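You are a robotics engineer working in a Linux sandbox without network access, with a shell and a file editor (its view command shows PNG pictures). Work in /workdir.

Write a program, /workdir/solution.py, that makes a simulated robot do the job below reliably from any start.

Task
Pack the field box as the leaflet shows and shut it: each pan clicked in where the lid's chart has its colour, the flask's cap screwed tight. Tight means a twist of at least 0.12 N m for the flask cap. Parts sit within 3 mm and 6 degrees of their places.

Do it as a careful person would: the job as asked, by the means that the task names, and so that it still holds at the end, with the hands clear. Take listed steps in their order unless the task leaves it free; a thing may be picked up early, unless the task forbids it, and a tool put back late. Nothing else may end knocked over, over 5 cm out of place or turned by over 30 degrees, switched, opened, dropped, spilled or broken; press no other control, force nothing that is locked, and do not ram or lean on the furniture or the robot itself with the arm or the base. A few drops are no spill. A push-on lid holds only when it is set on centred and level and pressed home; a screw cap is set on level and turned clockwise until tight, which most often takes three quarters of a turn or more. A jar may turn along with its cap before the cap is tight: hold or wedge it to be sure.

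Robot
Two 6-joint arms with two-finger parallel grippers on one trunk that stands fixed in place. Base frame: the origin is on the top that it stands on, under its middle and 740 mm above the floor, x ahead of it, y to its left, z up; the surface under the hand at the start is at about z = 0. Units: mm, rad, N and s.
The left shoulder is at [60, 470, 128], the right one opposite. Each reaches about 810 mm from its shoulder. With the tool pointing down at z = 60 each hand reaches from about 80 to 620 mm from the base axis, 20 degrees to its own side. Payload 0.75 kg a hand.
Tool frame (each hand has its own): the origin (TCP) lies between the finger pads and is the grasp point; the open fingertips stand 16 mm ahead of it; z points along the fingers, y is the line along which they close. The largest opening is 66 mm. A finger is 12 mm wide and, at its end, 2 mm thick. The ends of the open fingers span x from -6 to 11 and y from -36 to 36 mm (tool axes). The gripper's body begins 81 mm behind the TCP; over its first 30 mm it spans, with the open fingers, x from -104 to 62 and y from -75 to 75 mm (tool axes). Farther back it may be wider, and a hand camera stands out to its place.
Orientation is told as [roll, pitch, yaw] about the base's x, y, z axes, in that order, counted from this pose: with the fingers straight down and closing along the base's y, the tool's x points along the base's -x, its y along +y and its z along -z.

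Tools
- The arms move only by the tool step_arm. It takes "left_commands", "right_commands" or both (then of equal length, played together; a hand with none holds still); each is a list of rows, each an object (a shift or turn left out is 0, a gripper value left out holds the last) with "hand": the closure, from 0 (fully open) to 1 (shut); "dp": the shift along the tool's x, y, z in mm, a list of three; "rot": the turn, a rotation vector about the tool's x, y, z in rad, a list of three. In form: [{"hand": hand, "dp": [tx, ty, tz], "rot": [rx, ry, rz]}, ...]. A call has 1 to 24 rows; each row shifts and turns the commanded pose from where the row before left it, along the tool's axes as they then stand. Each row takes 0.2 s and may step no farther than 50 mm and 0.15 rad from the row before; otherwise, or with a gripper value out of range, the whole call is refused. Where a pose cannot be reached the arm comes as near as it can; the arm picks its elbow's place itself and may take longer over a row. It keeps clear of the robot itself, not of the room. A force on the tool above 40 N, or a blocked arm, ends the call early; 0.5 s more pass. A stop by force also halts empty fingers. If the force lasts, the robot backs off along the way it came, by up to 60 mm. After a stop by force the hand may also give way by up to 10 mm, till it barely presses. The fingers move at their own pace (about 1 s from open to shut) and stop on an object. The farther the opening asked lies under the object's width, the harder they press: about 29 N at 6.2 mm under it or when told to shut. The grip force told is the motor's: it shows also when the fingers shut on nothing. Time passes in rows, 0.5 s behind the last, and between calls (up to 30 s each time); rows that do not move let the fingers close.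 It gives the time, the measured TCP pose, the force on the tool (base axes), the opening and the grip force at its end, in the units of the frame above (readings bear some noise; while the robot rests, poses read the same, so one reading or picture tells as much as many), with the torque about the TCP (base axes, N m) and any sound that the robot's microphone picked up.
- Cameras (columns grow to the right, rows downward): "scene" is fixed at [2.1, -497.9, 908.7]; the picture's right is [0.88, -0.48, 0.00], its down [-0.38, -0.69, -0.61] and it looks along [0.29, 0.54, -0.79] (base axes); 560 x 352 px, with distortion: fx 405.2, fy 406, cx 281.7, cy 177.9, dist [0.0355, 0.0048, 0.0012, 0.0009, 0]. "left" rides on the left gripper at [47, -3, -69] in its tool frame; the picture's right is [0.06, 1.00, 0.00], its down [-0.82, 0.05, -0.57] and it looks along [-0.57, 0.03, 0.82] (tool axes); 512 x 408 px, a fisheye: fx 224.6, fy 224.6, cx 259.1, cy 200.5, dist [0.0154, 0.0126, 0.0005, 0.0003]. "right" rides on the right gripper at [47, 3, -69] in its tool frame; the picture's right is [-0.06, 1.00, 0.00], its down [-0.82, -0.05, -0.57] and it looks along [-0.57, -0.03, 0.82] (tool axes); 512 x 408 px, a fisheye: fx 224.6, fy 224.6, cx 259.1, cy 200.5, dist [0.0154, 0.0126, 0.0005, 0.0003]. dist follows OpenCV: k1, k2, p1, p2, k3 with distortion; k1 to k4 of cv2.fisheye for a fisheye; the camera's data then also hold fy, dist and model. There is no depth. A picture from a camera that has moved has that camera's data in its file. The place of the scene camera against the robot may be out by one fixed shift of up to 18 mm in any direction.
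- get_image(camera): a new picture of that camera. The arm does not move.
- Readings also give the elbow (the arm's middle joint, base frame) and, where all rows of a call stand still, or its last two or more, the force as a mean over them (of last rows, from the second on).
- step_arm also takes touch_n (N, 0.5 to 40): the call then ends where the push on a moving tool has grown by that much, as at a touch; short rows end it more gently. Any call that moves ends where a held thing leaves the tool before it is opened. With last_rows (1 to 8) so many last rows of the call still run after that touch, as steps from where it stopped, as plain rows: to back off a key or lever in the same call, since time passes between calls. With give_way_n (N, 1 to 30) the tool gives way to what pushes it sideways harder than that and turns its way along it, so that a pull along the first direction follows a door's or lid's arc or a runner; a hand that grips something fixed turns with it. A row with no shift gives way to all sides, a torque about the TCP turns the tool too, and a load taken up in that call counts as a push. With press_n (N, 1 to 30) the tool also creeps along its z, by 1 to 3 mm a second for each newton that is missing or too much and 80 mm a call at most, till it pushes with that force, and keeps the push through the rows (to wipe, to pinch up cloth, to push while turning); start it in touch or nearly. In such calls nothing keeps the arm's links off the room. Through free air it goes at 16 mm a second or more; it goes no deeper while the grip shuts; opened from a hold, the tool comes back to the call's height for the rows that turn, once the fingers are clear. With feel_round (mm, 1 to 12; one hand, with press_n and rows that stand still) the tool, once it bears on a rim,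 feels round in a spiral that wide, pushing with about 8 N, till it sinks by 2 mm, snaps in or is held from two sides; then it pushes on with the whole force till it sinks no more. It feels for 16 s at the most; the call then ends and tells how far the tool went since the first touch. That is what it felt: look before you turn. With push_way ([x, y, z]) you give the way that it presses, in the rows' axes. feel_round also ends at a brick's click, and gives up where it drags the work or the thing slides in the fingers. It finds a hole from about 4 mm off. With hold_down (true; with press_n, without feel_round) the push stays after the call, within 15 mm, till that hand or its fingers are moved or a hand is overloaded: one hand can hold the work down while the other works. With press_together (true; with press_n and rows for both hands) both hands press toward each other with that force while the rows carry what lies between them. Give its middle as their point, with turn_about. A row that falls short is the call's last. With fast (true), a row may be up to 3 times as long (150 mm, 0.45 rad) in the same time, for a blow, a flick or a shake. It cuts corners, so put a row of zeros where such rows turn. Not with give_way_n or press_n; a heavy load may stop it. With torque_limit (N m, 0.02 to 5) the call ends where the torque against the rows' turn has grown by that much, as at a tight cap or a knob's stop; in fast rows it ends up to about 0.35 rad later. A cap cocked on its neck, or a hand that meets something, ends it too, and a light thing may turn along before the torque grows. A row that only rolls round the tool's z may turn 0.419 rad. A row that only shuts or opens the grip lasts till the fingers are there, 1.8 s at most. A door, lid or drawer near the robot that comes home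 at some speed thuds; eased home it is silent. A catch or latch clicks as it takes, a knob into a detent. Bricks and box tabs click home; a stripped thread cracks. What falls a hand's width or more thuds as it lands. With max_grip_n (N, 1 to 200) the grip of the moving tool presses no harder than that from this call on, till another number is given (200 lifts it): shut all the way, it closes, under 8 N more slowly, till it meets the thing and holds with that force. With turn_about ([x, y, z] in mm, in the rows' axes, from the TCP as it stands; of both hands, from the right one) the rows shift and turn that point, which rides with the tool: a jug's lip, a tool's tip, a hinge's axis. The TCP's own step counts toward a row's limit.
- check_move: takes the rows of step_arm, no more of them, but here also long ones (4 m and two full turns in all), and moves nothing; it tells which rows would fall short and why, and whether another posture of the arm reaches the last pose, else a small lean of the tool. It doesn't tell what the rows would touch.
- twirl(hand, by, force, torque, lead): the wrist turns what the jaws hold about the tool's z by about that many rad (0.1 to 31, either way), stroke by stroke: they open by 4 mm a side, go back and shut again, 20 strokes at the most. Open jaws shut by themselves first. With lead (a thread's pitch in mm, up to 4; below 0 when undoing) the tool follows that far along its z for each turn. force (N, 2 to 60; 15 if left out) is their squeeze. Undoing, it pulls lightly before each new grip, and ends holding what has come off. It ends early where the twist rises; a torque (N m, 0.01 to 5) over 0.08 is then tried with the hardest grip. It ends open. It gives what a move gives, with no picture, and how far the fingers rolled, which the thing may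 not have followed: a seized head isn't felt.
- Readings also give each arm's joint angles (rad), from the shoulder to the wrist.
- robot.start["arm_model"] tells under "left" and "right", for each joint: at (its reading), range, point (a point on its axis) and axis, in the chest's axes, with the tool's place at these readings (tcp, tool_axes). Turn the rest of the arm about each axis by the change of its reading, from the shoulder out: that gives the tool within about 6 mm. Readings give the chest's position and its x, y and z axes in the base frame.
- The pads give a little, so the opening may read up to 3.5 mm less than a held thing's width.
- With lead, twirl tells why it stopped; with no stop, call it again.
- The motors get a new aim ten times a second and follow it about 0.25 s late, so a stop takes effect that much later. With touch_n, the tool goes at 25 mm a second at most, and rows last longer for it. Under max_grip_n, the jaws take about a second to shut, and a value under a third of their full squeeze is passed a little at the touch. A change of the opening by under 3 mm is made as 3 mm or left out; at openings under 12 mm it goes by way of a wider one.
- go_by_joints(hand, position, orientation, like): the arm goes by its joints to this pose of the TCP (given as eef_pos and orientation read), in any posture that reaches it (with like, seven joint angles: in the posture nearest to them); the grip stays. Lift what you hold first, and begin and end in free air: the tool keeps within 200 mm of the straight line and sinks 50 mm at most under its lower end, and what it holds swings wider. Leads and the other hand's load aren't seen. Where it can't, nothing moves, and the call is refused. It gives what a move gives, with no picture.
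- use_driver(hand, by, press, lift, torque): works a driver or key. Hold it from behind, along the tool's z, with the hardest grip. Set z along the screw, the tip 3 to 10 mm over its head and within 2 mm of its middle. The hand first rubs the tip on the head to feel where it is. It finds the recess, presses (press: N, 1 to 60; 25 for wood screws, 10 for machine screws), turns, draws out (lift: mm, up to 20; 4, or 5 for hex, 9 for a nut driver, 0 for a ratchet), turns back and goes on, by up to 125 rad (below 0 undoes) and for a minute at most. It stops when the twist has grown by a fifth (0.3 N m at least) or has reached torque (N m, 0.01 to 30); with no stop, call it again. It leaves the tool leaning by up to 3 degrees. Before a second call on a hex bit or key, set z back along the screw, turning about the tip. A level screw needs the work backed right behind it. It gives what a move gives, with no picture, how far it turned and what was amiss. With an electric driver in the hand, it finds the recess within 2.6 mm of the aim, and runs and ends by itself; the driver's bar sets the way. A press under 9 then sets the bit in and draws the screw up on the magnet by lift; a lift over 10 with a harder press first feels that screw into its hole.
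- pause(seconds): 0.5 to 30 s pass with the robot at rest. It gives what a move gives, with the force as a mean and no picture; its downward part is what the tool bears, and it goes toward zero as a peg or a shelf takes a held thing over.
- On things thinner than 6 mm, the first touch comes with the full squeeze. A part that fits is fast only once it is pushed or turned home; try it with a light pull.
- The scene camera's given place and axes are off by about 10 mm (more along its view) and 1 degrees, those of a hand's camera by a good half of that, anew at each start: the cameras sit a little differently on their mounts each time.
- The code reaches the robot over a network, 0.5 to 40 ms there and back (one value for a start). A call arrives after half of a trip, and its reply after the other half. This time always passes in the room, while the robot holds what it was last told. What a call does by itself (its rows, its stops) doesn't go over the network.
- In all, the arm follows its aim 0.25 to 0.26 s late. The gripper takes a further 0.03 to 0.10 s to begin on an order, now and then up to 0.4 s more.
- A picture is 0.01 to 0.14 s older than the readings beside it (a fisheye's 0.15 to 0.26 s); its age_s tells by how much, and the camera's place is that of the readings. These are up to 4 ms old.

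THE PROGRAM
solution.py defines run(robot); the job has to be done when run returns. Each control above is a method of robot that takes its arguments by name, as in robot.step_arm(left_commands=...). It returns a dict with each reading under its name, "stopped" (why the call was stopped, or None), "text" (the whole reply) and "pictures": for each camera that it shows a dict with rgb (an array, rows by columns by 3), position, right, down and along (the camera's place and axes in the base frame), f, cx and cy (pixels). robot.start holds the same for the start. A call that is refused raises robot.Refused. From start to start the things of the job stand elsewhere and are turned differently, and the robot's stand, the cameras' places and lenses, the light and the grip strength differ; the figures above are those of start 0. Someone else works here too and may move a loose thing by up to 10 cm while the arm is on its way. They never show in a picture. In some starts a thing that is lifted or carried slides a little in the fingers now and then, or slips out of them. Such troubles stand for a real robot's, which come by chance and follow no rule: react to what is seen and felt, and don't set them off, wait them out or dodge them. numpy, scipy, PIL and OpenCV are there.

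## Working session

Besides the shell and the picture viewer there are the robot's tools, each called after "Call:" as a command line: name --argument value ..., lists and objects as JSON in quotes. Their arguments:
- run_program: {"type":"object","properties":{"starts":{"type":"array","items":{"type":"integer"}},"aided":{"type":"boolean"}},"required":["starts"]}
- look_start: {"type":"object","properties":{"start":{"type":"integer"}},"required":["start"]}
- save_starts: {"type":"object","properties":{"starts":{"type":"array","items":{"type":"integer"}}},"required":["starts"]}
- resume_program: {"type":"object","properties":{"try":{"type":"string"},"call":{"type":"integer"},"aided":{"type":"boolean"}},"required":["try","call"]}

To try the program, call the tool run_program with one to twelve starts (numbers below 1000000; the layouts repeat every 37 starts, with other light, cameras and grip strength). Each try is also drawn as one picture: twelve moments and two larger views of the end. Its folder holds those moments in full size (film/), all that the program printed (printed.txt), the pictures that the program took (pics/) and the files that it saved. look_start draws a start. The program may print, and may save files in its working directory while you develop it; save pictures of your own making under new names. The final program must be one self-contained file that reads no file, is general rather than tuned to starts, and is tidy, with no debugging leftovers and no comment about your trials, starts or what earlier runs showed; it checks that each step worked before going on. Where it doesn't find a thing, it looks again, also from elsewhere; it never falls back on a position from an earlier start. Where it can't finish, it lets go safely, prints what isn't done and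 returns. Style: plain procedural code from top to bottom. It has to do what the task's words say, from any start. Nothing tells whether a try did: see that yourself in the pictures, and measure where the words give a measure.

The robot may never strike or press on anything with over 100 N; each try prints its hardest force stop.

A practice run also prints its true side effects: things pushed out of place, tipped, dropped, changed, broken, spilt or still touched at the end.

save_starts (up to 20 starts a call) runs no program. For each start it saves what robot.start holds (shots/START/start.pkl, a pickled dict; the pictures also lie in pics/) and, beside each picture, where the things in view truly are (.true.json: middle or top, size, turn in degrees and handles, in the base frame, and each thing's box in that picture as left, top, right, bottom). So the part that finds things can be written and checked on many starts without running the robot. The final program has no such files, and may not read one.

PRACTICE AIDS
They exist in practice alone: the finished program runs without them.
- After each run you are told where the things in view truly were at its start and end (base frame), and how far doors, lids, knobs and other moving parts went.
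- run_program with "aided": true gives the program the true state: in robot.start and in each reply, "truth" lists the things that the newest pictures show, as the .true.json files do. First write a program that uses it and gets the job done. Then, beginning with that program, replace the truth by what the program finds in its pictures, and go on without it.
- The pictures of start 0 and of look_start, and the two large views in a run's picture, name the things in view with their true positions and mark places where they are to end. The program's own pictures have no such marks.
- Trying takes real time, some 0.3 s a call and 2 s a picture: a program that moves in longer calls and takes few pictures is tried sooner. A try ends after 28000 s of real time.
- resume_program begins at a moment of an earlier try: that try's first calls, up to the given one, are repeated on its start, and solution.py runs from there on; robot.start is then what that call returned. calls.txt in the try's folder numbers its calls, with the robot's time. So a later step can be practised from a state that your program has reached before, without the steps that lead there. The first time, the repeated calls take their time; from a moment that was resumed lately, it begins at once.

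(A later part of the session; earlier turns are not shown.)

```bash
cd /workdir && cat src/d_motion.py
```

```text
# ------------------------------------------------------------------ moving

# About how far each soft joint trails its command, and how far it yields to a torque of 1 N m.
PLAY = np.array([3.5, 11, 8, 3, 3, 1.5]) * 1e-3
YIELD = 0.55 / np.array([43, 265, 227, 10, 37, 10])
MOST_SAG = 0.05


def opening_of(hand):
    return W["reply"][hand + "_width"]


def force_on(hand):
    return np.array(W["reply"].get(hand + "_mean force") or W["reply"][hand + "_wrist_force"])


def step(hand, rows, **options):
    """Plays rows on one hand, notes the sounds, and returns why the call stopped early, if it did."""
    try:
        W["reply"] = W["robot"].step_arm(**{hand + "_commands": rows}, **options)
    except W["robot"].Refused as refusal:
        raise Trouble("a move of the %s arm was refused: %s" % (hand, refusal))
    lines = W["reply"]["text"].splitlines()
    heard = [line for line in lines if line.startswith("heard")]
    W["sounds"] += heard
    stopped = W["reply"]["stopped"] or next((line for line in lines if "short by" in line), None)
    if heard or stopped: note("step", heard, stopped)  #dev
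    if stopped:
        W[hand]["aim"] = forward(SHOULDER[hand], read_joints(hand, W["reply"]) + W[hand]["sag"])
    return stopped


def check_hold(hand):
    held = W[hand]["held"]
    if held and ("left the tool" in (W["reply"]["stopped"] or "") or opening_of(hand) < W[hand]["across"] / 2):
        W[hand]["held"] = None
        W["fallen"].add(held[0])
        mark_missing(held[0], tips(hand)[:3, 3])
        raise Trouble("the %s slipped out of the fingers" % held[0])


def aimed_joints(hand):
    return backward(SHOULDER[hand], W[hand]["aim"]) + offsets(hand)


def command(hand, angles, stride=45, rest=1, **options):
    """Aims the joints at a list of angles in turn. Returns why the arm stopped early, if it did."""
    moves, aim = [], W[hand]["aim"]
    for q in angles:
        here, aim = aim, forward(SHOULDER[hand], q - offsets(hand))
        move = to_vector(TIP @ inv(here) @ aim @ inv(TIP))
        count = int(max(norm(move[:3]) / stride, norm(move[3:]) / 0.145)) + 1
        moves += [np.r_[turned(move[3:] * i / count).T @ move[:3], move[3:]] / count for i in range(count)]
    moves += [np.zeros(6)] * rest
    for batch in (moves[k:k + 24] for k in range(0, len(moves), 24)):
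        stopped = step(hand, [{"dp": move[:3].tolist(), "rot": move[3:].tolist()} for move in batch], **options)
        if not stopped:
            W[hand]["aim"] = functools.reduce(np.matmul, map(from_vector, batch), W[hand]["aim"] @ inv(TIP)) @ TIP
        check_hold(hand)
        if stopped:
            return stopped
    return None


def move_through(hand, angles, learn=(0.4, 0.25), **options):
    """Takes the joints through a list of angles, with the lead that their sag and their play need.

    Both are learnt anew, by these shares, from where the joints come to rest.
    """
    sag, play, start = W[hand]["sag"], W[hand]["play"], joints(hand)
    ways = np.clip(wrap(np.diff([start, *angles], axis=0)) / 0.001, -1, 1)
    for k in range(1, len(ways)):
        ways[k] = np.where(ways[k] == 0, ways[k - 1], ways[k])
    stopped = command(hand, np.array(angles) + sag + ways * play, **options)
    if learn and not stopped:
        lack, went = wrap(angles[-1] - joints(hand)), wrap(joints(hand) - start)
        lack = np.where((abs(went) > 0.002) | (abs(lack) > 0.002), lack, 0)
        W[hand]["sag"] = np.clip(sag + learn[0] * lack, -MOST_SAG, MOST_SAG)
        W[hand]["play"] = np.clip(play + learn[1] * lack * ways[-1], 0.6 * PLAY, 1.7 * PLAY)
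    return stopped


def move_to(hand, goal, **options):
    """Takes the fingertips straight to a pose nearby."""
    here = tips(hand)
    shift, turn = goal[:3, 3] - here[:3, 3], turn_of(goal[:3, :3] @ here[:3, :3].T)
    shares = np.linspace(0, 1, int(max(norm(shift) / 25, norm(turn) / 0.14)) + 2)[1:]
    return move_through(hand, [joints_for(hand, pose(turned(s * turn) @ here[:3, :3], here[:3, 3] + s * shift))
                               for s in shares], **options)


def miss_of(T, goal, point):
    return np.r_[apply(T, point) - apply(goal, point), turn_of(T[:3, :3] @ goal[:3, :3].T)]


def slopes_at(hand, point):
    """How a point of the hand shifts, and the hand turns, with each joint."""
    q = joints(hand)
    return np.stack([miss_of(pose_at(hand, q + d), tips(hand), point) / 1e-5 for d in np.eye(6) * 1e-5], 1)


def nudge(hand, goal, point=(0, 0, 0), **options):
    """A small step that brings a point of the hand to its place at the goal pose.

    It is made with the joints that have least play, as long as the hand hardly tilts by that.
    """
    scales = np.array([0.2, 0.2, 0.8, 0.015, 0.015, 0.008])
    miss, slopes = miss_of(tips(hand), goal, point) / scales, slopes_at(hand, point) / scales[:, None]
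    for used in ([3, 4, 5], [0, 3, 4, 5], [1, 3, 4, 5], [0, 1, 3, 4, 5]):
        change = np.zeros(6)
        change[used] = np.linalg.lstsq(slopes[:, used], -miss, rcond=None)[0]
        if abs(miss + slopes @ change).max() < 0.8 and abs(change).max() < 0.03:
            return move_through(hand, [joints(hand) + change], **options)
    return move_to(hand, goal, **options)


def settle(hand, goal, tolerance, point=(0, 0, 0), tries=6, headroom=1.0):
    """Nudges the hand until the point is within a sideways tolerance of its goal, or a little above it."""
    for attempt in range(tries + 1):
        miss = miss_of(tips(hand), goal, point)
        note("  settle", miss * [1, 1, 1, 57.3, 57.3, 57.3], W[hand]["sag"][:3] * 1e3, W[hand]["play"][:3] * 1e3)  #dev
        if norm(miss[:2]) < tolerance and abs(miss[2] - headroom) < max(1, tolerance) + headroom and norm(miss[3:]) < 0.012 + 0.01 * tolerance:
            return True
        if attempt == tries or nudge(hand, goal, point):
            return False


def bear(hand, force, point=(0, 0, 0), torque=(0, 0, 0), **options):
    """Moves the aim so that a point of the hand, which rests on something, pushes on it that much more."""
    torques = slopes_at(hand, point).T @ np.r_[np.array(force) / 1000, torque]
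    return command(hand, [aimed_joints(hand) + YIELD * torques], **{"stride": 4, "rest": 2, **options})


def lower(hand, goal, point=(0, 0, 0), limit=5.0):
    """Goes down to a pose until the hand is there or rests on something. Returns how far above it ends."""
    learnt, idle = {key: W[hand][key] for key in ("sag", "play")}, force_on(hand)[2]
    for _ in range(12):
        height = miss_of(tips(hand), goal, point)[2]
        if height < 0.3 or force_on(hand)[2] - idle > limit:
            break
        stopped = nudge(hand, raised(goal, max(-0.7, height - 5)), point, rest=2)
        note("  lower", miss_of(tips(hand), goal, point) * DEG, force_on(hand))  #dev
        if stopped:
            break
    W[hand].update(learnt)
    return miss_of(tips(hand), goal, point)[2]


def relax(hand):
    """Takes the push off the hand where it stands."""
    command(hand, [joints(hand) + W[hand]["sag"]])


def carried_points(hand):
    points, held = hand_points(opening_of(hand)), W[hand]["held"]
    if held:
        points = np.vstack([points, apply(held[1], part_points(held[0]))])
    return points


def back_off(hand, rise, solids):
    """Goes straight up, and then to where there is room."""
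    above, points = raised(tips(hand), rise), carried_points(hand)
    gate = way_out(hand, above, points, solids, clearances(hand, [joints(hand)], points, solids)[0] - 1)[1]
    move_to(hand, above, rest=int(gate is None), learn=0)
    if gate is not None:
        move_to(hand, gate)


def travel(hand, goal, short=0):
    """Takes the fingertips to a pose through free air, or stops so far short of it."""
    path = find_path(hand, joints(hand), joints_for(hand, goal), carried_points(hand), obstacles())
    while path and norm((pose_at(hand, path[-1]) - goal)[:3, 3]) < short:
        path.pop()
    if path:
        stopped = move_through(hand, path, learn=(0.8, 0))
        if stopped or norm((tips(hand) - pose_at(hand, path[-1]))[:3, 3]) > 25:
            W[hand]["sag"] = np.zeros(6)
            W[hand]["aim"] = read_pose(hand, W["reply"])
            raise Trouble("the %s arm did not get where it should: %s" % (hand, stopped))


def set_fingers(hand, opening, **options):
    step(hand, [{"hand": float(np.clip(1 - opening / OPEN_WIDTH, 0, 1))}], **options)
```

```bash
cd /workdir && cat src/f_handle.py
```

```text
# ------------------------------------------------------- taking and putting

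def look_for(hand, name):
    """Looks for a part from close above where it should be, and notes its pose. Returns whether it is in sight."""
    T, part, view = place_of(name), PARTS[name], look(hand)
    for reach, least in ((35, 0.6), (130, 0.75)):
        plan = map_of(view, T[:3, 3], reach + part["size"][0] / 2, T[2, 3] + part["level"])
        quality, found = find_part(view, plan, name)
        note("seen", name, quality, None if found is None else (found[:3, 3] - T[:3, 3], tilt_of(found) * 57.3), truth(name))  #dev
        if quality > least:
            W["loose"][name] = same_way_round(name, found, T)
            return True
    W["wrong"].setdefault(name, []).append(T[:2, 3])
    mark_missing(name, T[:3, 3])
    return False


def grasp(hand, name, G, across):
    """Takes a part and lifts it clear. Returns False if it has to be planned for anew."""
    call_on(hand)
    set_fingers(hand, across + 12, max_grip_n=PARTS[name]["squeeze"])
    travel(hand, way_in(hand, name, place_of(name), G, across + 9, round_part(name))[1])
    if not look_for(hand, name):
        return False
    T = place_of(name)
    gate = way_in(hand, name, T, G, across + 9, round_part(name))[1]
    if gate is None or norm((gate - tips(hand))[:3, 3]) > 45:
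        return False
    settle(hand, raised(T @ G, rise_of(name)), 1.5)
    settle(hand, T @ G, 1.5, tries=2, headroom=0)
    if norm((tips(hand) - T @ G)[:3, 3]) > 4.5:
        raise Trouble("the fingers did not get round the %s" % name)
    set_fingers(hand, 0)
    note("closed", opening_of(hand), W["reply"][hand + "_gripper_force"])  #dev
    if not across - (12 if name == "sponge" else 5) < opening_of(hand) < across + 3:
        set_fingers(hand, across + 12)
        mark_missing(name, T[:3, 3])
        raise Trouble("the fingers did not close on the %s as they should" % name)
    H = inv(G)
    H[2, 3] = (inv(tips(hand)) @ T)[2, 3]
    W[hand].update(held=(name, H), across=across)
    del W["loose"][name]
    back_off(hand, rise_of(name), round_part(name))
    return True


def see_held(hand, view):
    """Measures how the held part sits in the fingers, where it may have slid."""
    name, H = W[hand]["held"]
    pitch = 0.005 if name in ("brush", "tube") else 0.03
    T, share = fit_part(view, name, tips_in(view) @ H, [3, 0.8, 1.5, 0.02, pitch, 0.03], (4, 2, 1), True)
    if share < 0.6:
        for shift in ((0, 0, 0), (-7, 0, 0), (7, 0, 0), (0, 0, 6)):
            other = fit_part(view, name, tips_in(view) @ shifted(H, shift), [6, 0.8, 5, 0.02, 0.25, 0.04], (6, 3, 1.5), True)
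            T, share = other if other[1] > share + 0.1 else (T, share)
    note("held", share, to_vector(inv(H) @ inv(tips_in(view)) @ T) * DEG)  #dev
    if share < 0.35:
        raise Trouble("the %s cannot be made out in the fingers" % name)
    W[hand]["held"] = (name, inv(tips_in(view)) @ T)


def let_go(hand):
    """Opens the fingers a little. Returns the pose of the part that they held."""
    H = W[hand]["held"][1]
    W[hand]["held"] = None
    set_fingers(hand, W[hand]["across"] + 5)
    return tips(hand) @ H


def lay_down(hand, spots):
    """Lays the held part down on the first of the spots that the hand gets to with ease."""
    name, H = W[hand]["held"]
    best = (np.inf,)
    for spot in spots:
        best = min(best, (*way_in(hand, name, spot, inv(H), W[hand]["across"] + 9, round_part(name)), spot), key=first)
        if best[0] < 1:
            break
    if best[0] == np.inf:
        raise Trouble("there is no room to lay the %s down" % name)
    travel(hand, best[1])
    with contextlib.suppress(Trouble):
        see_held(hand, look(hand))
    H = W[hand]["held"][1]
    settle(hand, raised(best[2] @ inv(H), 7), 3, H[:3, 3], 1)
    lower(hand, raised(best[2] @ inv(H), -2), H[:3, 3])
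    relax(hand)
    T = let_go(hand)
    W["loose"][name] = flat(*T[:2, 3], yaw_of(T), best[2][2, 3])
    W["wrong"].pop(name, None)
    back_off(hand, rise_of(name), round_part(name))


def box_shift(before):
    """How far any corner of the box has moved since it had this x, y and yaw."""
    change = W["state"][18:] - before
    return norm(change[:2]) + 150 * abs(wrap(change[2]))


def box_stayed(hand):
    """Looks whether the box is still where it was, if it is in sight, and finds it again if it is not."""
    view, before = look(hand), W["state"][18:]
    if sum(len(g[0]) for g in box_features(view)) >= 45 and find_box(view) is None:
        locate_box(hand)
    return box_shift(before) < 10


def sight(hand):
    """Looks at the held part and the box. Returns the box's pose as this arm sees it, or None."""
    view = look(hand)
    see_held(hand, view)
    return find_box(view)


def seat_for(hand):
    """The seat for the held part, and the pose to come down to it from."""
    (name, H), across = W[hand]["held"], W[hand]["across"]
    cost, seat = best_seat(hand, name, inv(H), across, tips(hand), round_part(name))
    if cost == np.inf:
        raise Trouble("the %s cannot be put in as it is held" % name)
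    return seat, way_in(hand, name, box_pose() @ seat, inv(H), across + 5, round_part(name))[1]


def bring(hand):
    """Carries the held part to just over its seat, with an eye on the box. Returns the seat."""
    for _ in range(4):
        travel(hand, seat_for(hand)[1], 125)
        if not box_stayed(hand):
            continue
        seat, gate = seat_for(hand)
        travel(hand, gate)
        before = W["state"][18:]
        box = sight(hand)
        if box is None:
            locate_box(hand)
        elif box_shift(before) < 10:
            name, H = W[hand]["held"]
            move_to(hand, raised(box @ seat @ inv(H), rise_of(name)))
            settle(hand, raised(box @ seat @ inv(H), PARTS[name]["entry"] + 4), 1.2, H[:3, 3], 3)
            return seat
    raise Trouble("the box was not where it was expected")


def aim_at(hand, seat):
    """From a new picture, the pose that puts the held part on a seat, and the part's foot in the hand."""
    before = W["state"][18:]
    box = sight(hand)
    if box is None or box_shift(before) > 15:
        raise Trouble("the box was lost from sight")
    name, H = W[hand]["held"]
    note("hover", to_vector(inv(box @ seat) @ tips(hand) @ H) * DEG, (inv(H))[:3, 3], truth(name))  #dev
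    return box @ seat @ inv(H), H[:3, 3]


def snapped(since):
    return any("snap" in sound or "click" in sound for sound in W["sounds"][since:])


def press_home(hand, point, most):
    """Pushes down harder and harder, until something snaps in or gives way. Returns whether it snapped."""
    since, start = len(W["sounds"]), tips(hand)
    for _ in range(10):
        lack = most - force_on(hand)[2]
        if lack < 1 or miss_of(tips(hand), start, point)[2] < -3.5:
            break
        stopped = bear(hand, [0, 0, -np.clip(lack, 4, 10)], point)
        note("  press", miss_of(tips(hand), start, point)[:3], force_on(hand))  #dev
        if stopped or snapped(since):
            break
    relax(hand)
    return snapped(since)


def set_down(hand, seat):
    """Lowers the held part into its seat; a pan is pressed as hard as the grip holds it."""
    name, since = W[hand]["held"][0], len(W["sounds"])
    entry = PARTS[name]["entry"]
    for _ in range(6):
        goal, point = aim_at(hand, seat)
        settle(hand, raised(goal, entry + 2), 0.7, point)
        lower(hand, raised(goal, 1.0 if name in PANS else 0), point)
        if name not in PANS:
            relax(hand)
        elif snapped(since) or press_home(hand, point, 27):
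            return
        goal, point = aim_at(hand, seat)
        miss = miss_of(tips(hand), goal, point)
        if norm(miss[:2]) < (1.6 if name in PANS else 2.2) and miss[2] < max(2.5, entry / 2) and abs(miss[5]) < 0.07:
            return
        move_to(hand, raised(tips(hand), entry + 4 - miss[2]), learn=0)
    raise Trouble("the %s does not go into its place" % name)


def push_pan(hand, name, T):
    """Presses a pan that stands in its socket at T home with the shut fingertips."""
    top = pose(tips(hand)[:3, :3], apply(T, [0, 0, PARTS[name]["size"][2]])) @ pose(t=(-PAD_MIDDLE, 0, 0))
    move_to(hand, raised(top, 6), learn=0)
    set_fingers(hand, 0)
    settle(hand, raised(top, 4), 1.5, tries=2)
    lower(hand, raised(top, -4))
    press_home(hand, (PAD_MIDDLE, 0, 0), 38)


def sits(name, view, box):
    """Whether a picture shows a packed part in its place."""
    seat = same_way_round(name, W["seats"][name], W["boxed"][name])
    T, share = fit_part(view, name, box @ seat, [2, 2, 1, 0.02, 0.02, 0.1], (4, 2, 1))
    miss = to_vector(inv(box @ seat) @ T)
    note("after", name, share, miss * DEG, truth(name))  #dev
    if share < 0.4 or norm(miss[:2]) > 2.7 or abs(miss[5]) > np.radians(5):
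        return False
    W["boxed"][name] = seat @ flat(*miss[:2], miss[5])
    return True


def check_seat(name, view, box):
    """Whether a part is in its place, by this picture or a second one. If it is not, it counts as loose again."""
    if sits(name, view, box):
        return True
    hand = nearest_hand(place_of(name)[:2, 3])
    set_fingers(hand, OPEN_WIDTH)
    if sits(name, *view_box(hand, *W["boxed"][name][:2, 3] * [1, 0.5] - [0, 25])):
        return True
    W["loose"][name] = box_pose() @ W["boxed"].pop(name)
    W["fallen"].add(name)
    return False


def put_in(hand):
    """Sets the held part into its seat, lets go and backs off. Returns whether it sits there."""
    name, since = W[hand]["held"][0], len(W["sounds"])
    seat = bring(hand)
    set_down(hand, seat)
    T = let_go(hand)
    W["loose"][name] = box_pose() @ seat
    W["wrong"].pop(name, None)
    if name in PANS and not snapped(since):
        push_pan(hand, name, T)
    back_off(hand, max(6, T[2, 3] + PARTS[name]["hold"] + rise_of(name) - tips(hand)[2, 3]), round_part(name))
    set_fingers(hand, W[hand]["across"] + 12)
    if name in PANS and not snapped(since):
        raise Trouble("the %s did not click in" % name)
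    del W["loose"][name]
    W["boxed"][name] = seat
    view = look(hand)
    box = find_box(view)
    if box is None:
        view, box = view_box(hand, seat[0, 3], min(seat[1, 3], -20))
    if name in PANS: T, share = fit_part(view, name, box @ seat, [2, 2, 1, 0.02, 0.02, 0.1], (4, 2, 1)); note("after", name, share, to_vector(inv(box @ seat) @ T) * DEG, truth(name))  #dev
    return name in PANS or check_seat(name, view, box)
```

```bash
cd /workdir && cat src/b_vision.py
```

```text
# ------------------------------------------------------------------ seeing

FINGER_UP = np.array([0.199, 0.436, -1])
FINGER_DOWN = np.array([-0.353, 0.095, -1])


def finger_corners(opening):
    """For each finger the ends of its tip and the edges that rise from them."""
    for side in (1, -1):
        mirror = np.array([1, side, 1])
        yield (side, mirror * [9.1, opening / 2 + 1.7, 0], mirror * FINGER_UP,
               mirror * [-0.8, opening / 2, 0], mirror * FINGER_DOWN)


def finger_marks(opening):
    marks = []
    for side, outer, up, inner, down in finger_corners(opening):
        lines = np.vstack([along(outer + 30 * up, outer + 2 * up, 10),
                           along(inner + [7.5, 0, 0], inner + [1.5, 0, 0], 6),
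                           along(inner + 2 * down, inner + 35 * down, 10)])
        marks.append(lines * [1, 1, 1, side, side, side])
    return np.vstack(marks)


def view_of(hand, picture, reply):
    rgb = np.asarray(picture["rgb"], np.float32)
    return {"hand": hand, "lens": {k: picture[k] for k in ("f", "fy", "cx", "cy", "dist")},
            "rgb": rgb, "grey": np.log(rgb.mean(2) + 4), "opening": reply[hand + "_width"],
            "joints": read_joints(hand, reply)}


def look(hand):
    return view_of(hand, W["robot"].get_image(camera=hand)["pictures"][hand], W["reply"])


def tips_in(view, state=None):
    hand = view["hand"]
    return forward(shoulder_of(hand, state), view["joints"] + offsets(hand, state))


def camera_in(view):
    return tips_in(view) @ W[view["hand"]]["mount"]


def find_mount(hand, views):
    """Finds where the camera sits on the hand from the outlines of the fingers."""
    picture = W["robot"].start["pictures"][hand]
    axes = Rotation.from_matrix(np.array([picture[k] for k in ("right", "down", "along")]).T).as_matrix()
    given = inv(read_pose(hand, W["robot"].start)) @ pose(axes, picture["position"])
    shifts = np.array(list(itertools.product(np.arange(-18, 18.1, 1.5), repeat=3)))
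    score = 0
    for view in views:
        marks = finger_marks(view["opening"])
        normals = line_pixels(view["lens"], moved(inv(given), marks))[1]
        pixels = project(view["lens"], apply(inv(given), marks[:, :3] - shifts[:, None]))
        grey = cv2.GaussianBlur(view["grey"], (0, 0), 1.5)
        score += np.clip(sample(grey, pixels + 2 * normals) - sample(grey, pixels - 2 * normals), -0.2, 0.3).mean(1)

    def mount(x):
        return shifted(given @ pose(turned(x[3:])), x[:3])

    def marks_at(x, view):
        return moved(inv(mount(x)), finger_marks(view["opening"]))

    x = np.r_[shifts[score.argmax()], 0, 0, 0]
    for reach in (2.5, 1.5, 1.0):
        seen = [trace(v["lens"], np.sqrt(v["rgb"].mean(2)), marks_at(x, v), reach) for v in views]
        x = solve(lambda y: np.concatenate([line_errors(v["lens"], marks_at(y, v), found)[contrast > 0.15]
                                            for v, (found, contrast) in zip(views, seen)]),
                  x, [5, 5, 6, 0.008, 0.008, 0.008], 0.4)[0]
    W[hand]["mount"] = mount(x)


def open_pixels(view):
    """A mask of the picture without the fingers and the dark border."""
    if "open" not in view:
        lens, camera = view["lens"], inv(W[view["hand"]]["mount"])
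        mask = np.zeros(view["grey"].shape, np.uint8)
        cv2.circle(mask, (int(lens["cx"]), int(lens["cy"])), 246, 1, -1)
        rise = np.linspace(0, 1, 20)[:, None]
        for side, outer, up, inner, down in finger_corners(view["opening"]):
            rim = np.vstack([(outer + 75 * rise * up)[::-1], inner + 95 * rise * down])
            pixels = np.vstack([project(lens, apply(camera, rim)), [[lens["cx"] + side * 400, 500]]])
            cv2.fillPoly(mask, [np.round(pixels).astype(np.int32)], 0)
        view["open"] = cv2.erode(mask, np.ones((7, 7), np.uint8), borderValue=0).astype(np.float32)
    return view["open"]


def hidden(eye, points, solids):
    """Which points lie behind one of the solids, seen from the eye."""
    behind = np.zeros(len(points), bool)
    for _, T, half in solids:
        start, ends = apply(inv(T), eye), apply(inv(T), points)
        a, b = (-half - start) / (ends - start + 1e-9), (half - start) / (ends - start + 1e-9)
        enters, leaves = np.minimum(a, b).max(1), np.maximum(a, b).min(1)
        behind |= (enters < leaves) & (enters < 1) & (leaves > 0)
    return behind


def in_sight(view, camera, points, solids=()):
    pixels = project(view["lens"], apply(inv(camera), points))
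    return (sample(open_pixels(view), pixels) > 0.99) & ~hidden(camera[:3, 3], points, solids)


def balanced(view):
    """The picture without its colour cast."""
    if "balanced" not in view:
        pixels = cv2.blur(view["rgb"], (3, 3))[open_pixels(view) > 0] + 3
        pixels = pixels[pixels.max(1) < 252]
        pixels = pixels[pixels.min(1) >= np.percentile(pixels.min(1), 90)]
        view["balanced"] = (view["rgb"] + 3) / np.median(pixels / pixels.mean(1, keepdims=True), 0)
    return view["balanced"]


def hue_axis(hue):
    return np.cos(np.radians(hue - np.array([0, 120, 240], np.float32))) / 1.5


def likeness(rgb, white, colour):
    """How well each pixel has a colour, from 0 to 1."""
    hue, saturations, values = colour
    top = rgb.max(-1) + 1e-3
    result = 1
    for measure, (low, high) in ((1 - rgb.min(-1) / top, saturations), (top / white, values)):
        result = result * np.clip(0.5 + np.minimum(measure - low if low else 1, high - measure) / 0.08, 0, 1)
    if hue is not None:
        off = np.arctan2(rgb @ hue_axis(hue + 90), rgb @ hue_axis(hue))
        result = result * np.clip(2 - abs(off) / 0.12, 0, 1)
    return result


def contrast_image(view, colour):
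    """An image that is darker on things of this colour than round them."""
    rgb = balanced(view)
    weights = np.full(3, 1 / 3) if colour[0] is None else -hue_axis(colour[0])
    return rgb @ weights.astype(np.float32) / np.percentile(rgb[::4, ::4], 85)


# --------------------------------------------------------------- searching

MAP_STEP = 1.25


def map_of(view, centre, reach, level):
    """The picture laid onto a level plane round a point, as a map whose rows follow y."""
    x, y = (c + np.arange(-reach, reach, MAP_STEP) for c in centre[:2])
    points = np.stack(np.broadcast_arrays(x[None], y[:, None], level), -1)
    camera = camera_in(view)
    pixels = project(view["lens"], apply(inv(camera), points)).astype(np.float32)
    rgb, seen = (cv2.remap(image, pixels, None, cv2.INTER_LINEAR) for image in (balanced(view), open_pixels(view)))
    seen = (seen > 0.99) & (norm(points[..., :2] - camera[:2, 3], axis=-1) < 1.5 * camera[2, 3])
    solids = [s for s in furniture() if s[0] in ("leaflet", "base")]
    if W["lid"] is not None:
        solids.append(solid("lid", lid_pose(W["lid"]), -136, 136, -151, 3, -3, LID_DEPTH + 3))
    coarse = points[::4, ::4]
    behind = hidden(camera[:3, 3], coarse.reshape(-1, 3), solids).reshape(coarse.shape[:2])
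    seen &= ~behind.repeat(4, 0).repeat(4, 1)[:len(y), :len(x)]
    rgb = cv2.GaussianBlur(rgb, (0, 0), 0.7)
    white = cv2.blur(cv2.dilate(rgb.min(2) * seen, np.ones((45, 45))), (11, 11))
    white = np.maximum(white, 0.75 * np.percentile(balanced(view)[::4, ::4].min(2), 97))
    return {"x": x, "y": y, "rgb": rgb, "white": white, "seen": seen}


def ridges_in(plan):
    """Thin bright lines on a plain ground, from -1 to 1."""
    grey, rgb = np.log(plan["rgb"].mean(2) + 1), cv2.GaussianBlur(plan["rgb"], (0, 0), 2)
    ridges = cv2.GaussianBlur(grey, (0, 0), 0.9) - cv2.GaussianBlur(grey, (0, 0), 3)
    return np.clip(ridges / 0.03, -1, 1) * (rgb.max(2) < 1.2 * rgb.min(2))


def search(plan, image, unseen, pattern, yaws):
    """For each yaw the best score of a pattern on a map with its x, y and yaw, the best first."""
    image = np.where(plan["seen"], image, unseen).astype(np.float32)
    half = int(norm(np.vstack(pattern)[:, :2], axis=1).max() / MAP_STEP) + 2
    matches = []
    for yaw in yaws:
        kernel = np.zeros((2 * half + 1,) * 2, np.float32)
        for points, sign in zip(pattern, (1, -1)):
            cells = np.round(points @ rot_z(yaw).T / MAP_STEP).astype(int) + half
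            np.add.at(kernel, (cells[:, 1], cells[:, 0]), sign / max(len(points), 1))
        _, score, _, (i, j) = cv2.minMaxLoc(cv2.filter2D(image, -1, kernel, borderType=cv2.BORDER_REPLICATE))
        matches.append((score, plan["x"][i], plan["y"][j], yaw))
    return sorted(matches, reverse=True)


def search_tray(view):
    """The score and pose of the tray under the camera."""
    plan = map_of(view, camera_in(view)[:3, 3], 260, 12)
    rim = cv2.GaussianBlur(likeness(plan["rgb"], plan["white"], TRAY_RIM), (0, 0), 1.5)
    pattern = [lines(outline(-x, x, -y, y, 0, 8, 15))[0] for x, y in (TRAY_HALF, TRAY_HALF - 8)]
    score, *place = search(plan, rim, 0, pattern, np.radians(np.arange(-90, 90, 2)))[0]
    return score, flat(*place)


def find_part(view, plan, name):
    """How well a part is seen on a map of a picture, from 0 to 1, and its pose."""
    part, best, tried = PARTS[name], (0, None), []
    period = 2 * PI / part["turns"]
    for x, y in W["wrong"].get(name, []):
        plan = dict(plan, seen=plan["seen"] & (np.hypot(plan["x"] - x, plan["y"][:, None] - y) > 20))
    if part["colour"] is None:
        image, unseen = ridges_in(plan), 0
    else:
        image, unseen = likeness(plan["rgb"], plan["white"], part["colour"]), 0.3
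        if (image * plan["seen"]).sum() < 50:
            return best
    for score, x, y, yaw in search(plan, image, unseen, part["pattern"],
                                   np.arange(0, period, min(0.2, 6 / part["size"][0]))):
        if score < 0.5 or len(tried) == 5 or best[0] > 0.9:
            break
        if all(np.hypot(x - a, y - b) > 10 or abs(wrap(yaw - c, period)) > 0.45 for a, b, c in tried):
            tried.append((x, y, yaw))
            T, share = fit_lying(view, name, flat(x, y, yaw, support([x, y, 0])))
            best = max(best, (0.7 * share + 0.3 * score, T), key=first)
    return best


# ----------------------------------------------------------------- fitting

def part_features(view, name, eye, scale=1):
    """Groups of (marks, image, is a ridge) that a part shows to an eye in its own frame."""
    part = PARTS[name]
    groups = [(part[kind], view["grey"], kind == "ridges") for kind in ("edges", "ridges") if kind in part]
    if "body" in part:
        groups.append((silhouette(part["body"] * scale, eye), contrast_image(view, part["colour"]), False))
    return groups


def fit(lens, groups, seen_from, y, reaches):
    """Fits a pose with six standard normal parameters to the lines in a picture.

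    Returns the parameters, their information, and how many marks were met.
    """
    def errors(y):
        T = seen_from(y)
        return np.concatenate([line_errors(lens, moved(T, marks), found)[contrast > 0.02]
                               for (marks, _, _), (found, contrast) in zip(groups, traced)])

    for reach in reaches:
        traced = [trace(lens, image, moved(seen_from(y), marks), reach, ridge) for marks, image, ridge in groups]
        y, info = solve(errors, y, np.ones(6), reach / 2.5)
    middle = apply(seen_from(y), np.vstack([g[0] for g in groups])[:, :3].mean(0))
    return y, info, (abs(errors(y)) < max(0.6, 0.75 * lens["f"] / norm(middle))).sum()


def best_shift(lens, groups, seen_from, reach):
    """The level shift of the marks, up to `reach`, with which they meet a picture's lines best."""
    shifts = grid(-reach, reach, -reach, reach, spacing=1.2)
    score = 0
    for marks, image, ridge in groups:
        marks = moved(seen_from, marks)
        across = line_pixels(lens, marks)[1] * lens["f"] / norm(marks[:, :3], axis=1, keepdims=True)
        pixels = project(lens, marks[:, :3] + (shifts @ seen_from[:3, :3].T)[:, None])
        image = cv2.GaussianBlur(image, (0, 0), 1.0)
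        before, after = (sample(image, pixels + s * across) for s in ((-2.5, 2.5) if ridge else (-1, 1)))
        response = sample(image, pixels) - np.maximum(before, after) if ridge else after - before
        score += np.clip(response / 0.1, 0, 1).sum(1)
    return shifts[(score * (1 - 0.1 * (norm(shifts, axis=1) / reach) ** 2)).argmax()]


def in_view(view, T, groups, solids):
    """The groups, in a frame at T, without the marks that are hidden."""
    groups = [(marks[in_sight(view, camera_in(view), apply(T, marks[:, :3]), solids)], image, ridge)
              for marks, image, ridge in groups]
    return [g for g in groups if len(g[0])]


def fit_part(view, name, T, spread, reaches=(5, 3, 1.5), held=False):
    """Fits a part near the pose T. Returns its pose and the share of its marks that were met.

    `spread` is how far it may be off, in its own axes or, if it is held, in the hand's.
    """
    camera, share, scale = camera_in(view), 0, 1
    middle = pose((inv(T) @ tips_in(view))[:3, :3] if held else None, (0, 0, PARTS[name]["size"][2] / 2))
    if held and name == "sponge":
        scale = np.where(abs(middle[:3, 1]) > 0.7, (view["opening"] - 1.5) / np.array(PARTS[name]["size"]), 1)
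    start, y = T @ middle, np.zeros(6)

    def placed(y):
        return start @ from_vector(y * spread) @ inv(middle)

    for reaches in (reaches, reaches[1:]):
        groups = part_features(view, name, apply(inv(placed(y)), camera[:3, 3]), scale)
        total = sum(len(g[0]) for g in groups)
        groups = in_view(view, placed(y), groups, lid_solids() + covers(name))
        if not groups:
            return T, 0
        y, _, met = fit(view["lens"], groups, lambda y: inv(camera) @ placed(y), y, reaches)
        share = met / max(sum(len(g[0]) for g in groups), 0.4 * total)
    return placed(y), share


def fit_lying(view, name, T):
    """Fits a part that lies near the pose T. One that has fallen may lie on top of something, or aslant."""
    if name == "brush" and (W["rests"] is None or norm((T - W["rests"])[:2, 3]) < 20):
        T = raised(T, REST_HEIGHT)
    found, share = fit_part(view, name, T, [5, 5, 2, 0.01, 0.01, 0.3])
    if name in W["fallen"]:
        other, more = fit_part(view, name, T, [6, 6, 10, 0.2, 0.2, 0.3])
        if more > share + 0.1 and other[2, 3] > T[2, 3] - 3:
            return other, more
    return levelled(found), share


def covers(name):
    """The packed parts that may hide a part, but for pans from each other."""
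    return [s for other in W["boxed"] if other != name and not (other in PANS and name in PANS)
            for s in part_solids(other, place_of(other), 0.5 if other in PANS else 2.5)]


def box_features(view):
    """The ribs, walls and packed parts that should be in plain sight, in the box's frame."""
    box, held = box_pose(), W[view["hand"]]["held"]
    eye = apply(inv(box), camera_in(view)[:3, 3])
    solids = lid_solids() + (part_solids(held[0], tips_in(view) @ held[1], 3) if held else [])
    facing = ((eye - WALL_FEET[:, :3]) * np.cross(WALL_FEET[:, 3:], [0, 0, 1])).sum(1) > 0.3 * eye[2]
    ribs, walls = (marks[norm(marks[:, :2] - eye[:2], axis=1) < 2 * eye[2]] for marks in (RIBS, WALL_FEET[facing]))
    groups = in_view(view, box, [(ribs, view["grey"], True), (walls, view["grey"], False)],
                     sum((part_solids(name, place_of(name), 2.5) for name in W["boxed"]), solids))
    for name, T in W["boxed"].items():
        if norm(T[:2, 3] - eye[:2]) < 2 * eye[2]:
            features = [(moved(T, marks[::2]), image, ridge)
                        for marks, image, ridge in part_features(view, name, apply(inv(T), eye))]
            groups += in_view(view, box, features, solids + covers(name))
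    return groups


def fit_box(view, place=None):
    """Fits the box in a picture, where it was last seen or at a new x, y and yaw.

    Returns the share of its marks that were met, the pose of the fingertips in its frame, and
    W["state"] and W["spread"] as this fit would refine them.
    """
    state, spread, mount = W["state"], W["spread"].copy(), W[view["hand"]]["mount"]
    spread[18:, 18:] += np.diag([0.4, 0.4, 0.002] if place is None else [20, 20, 0.1]) ** 2
    if place is not None:
        state = np.r_[state[:18], place]
    known, W["state"] = W["state"], state
    groups = box_features(view)
    W["state"] = known
    total = sum(len(g[0]) for g in groups)
    if total < 20:
        return 0, None, state, spread
    expected = inv(box_pose(state)) @ tips_in(view)
    slopes = np.stack([to_vector(inv(expected) @ inv(box_pose(state + d)) @ tips_in(view, state + d)) / 1e-5
                       for d in np.eye(len(state)) * 1e-5], 1)
    root = np.linalg.cholesky(slopes @ spread @ slopes.T + np.diag([1, 1, 0.7, 0.004, 0.004, 0.005]) ** 2)
    start = shifted(expected, -best_shift(view["lens"], groups, inv(expected @ mount), 12))
    y, info, met = fit(view["lens"], groups, lambda y: inv(expected @ from_vector(root @ y) @ mount),
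                       inv(root) @ to_vector(inv(expected) @ start), (4, 3, 2, 1.4))
    note("  box", int(met), total, y, place)  #dev
    gain = spread @ slopes.T @ inv(root).T
    return (met / max(total, 30 if place is None else 70), expected @ from_vector(root @ y), state + gain @ y,
            spread - gain @ (np.eye(6) - inv(np.eye(6) + info / 2)) @ gain.T)


def box_guesses(view, centre, yaws):
    """Places at which a picture may show the box: by the pattern of its ribs, then by its packed parts."""
    lid, W["lid"] = W["lid"], None
    floor, tops = map_of(view, centre, 290, 7), map_of(view, centre, 290, 18)
    W["lid"] = lid
    yield search(floor, ridges_in(floor), 0, lines(RIBS), yaws)[0][1:]
    for name in W["boxed"]:
        quality, T = find_part(view, tops, name)
        if quality > 0.7 and name != "cap":
            box = same_way_round(name, T, place_of(name)) @ inv(W["boxed"][name])
            yield np.r_[box[:2, 3], yaw_of(box)]


def find_box(view, centre=None, yaws=None):
    """Finds the box in a picture, and refines the arm's offsets and the box's place with it.

    Returns the box's pose as this arm sees it, or None.
    """
    best = (0,)
    if centre is None:
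        best, centre, yaws = fit_box(view), W["state"][18:20], W["state"][20] + np.radians(np.arange(-40, 41, 2))
    if best[0] < 0.8:
        for place in box_guesses(view, centre, yaws):
            other = fit_box(view, place)
            best = other if other[0] > best[0] + 0.07 else best
            if best[0] >= 0.8:
                break
    if best[0] < 0.65:
        return None
    W["state"], W["spread"] = best[2:]
    return tips_in(view) @ inv(best[1])
```

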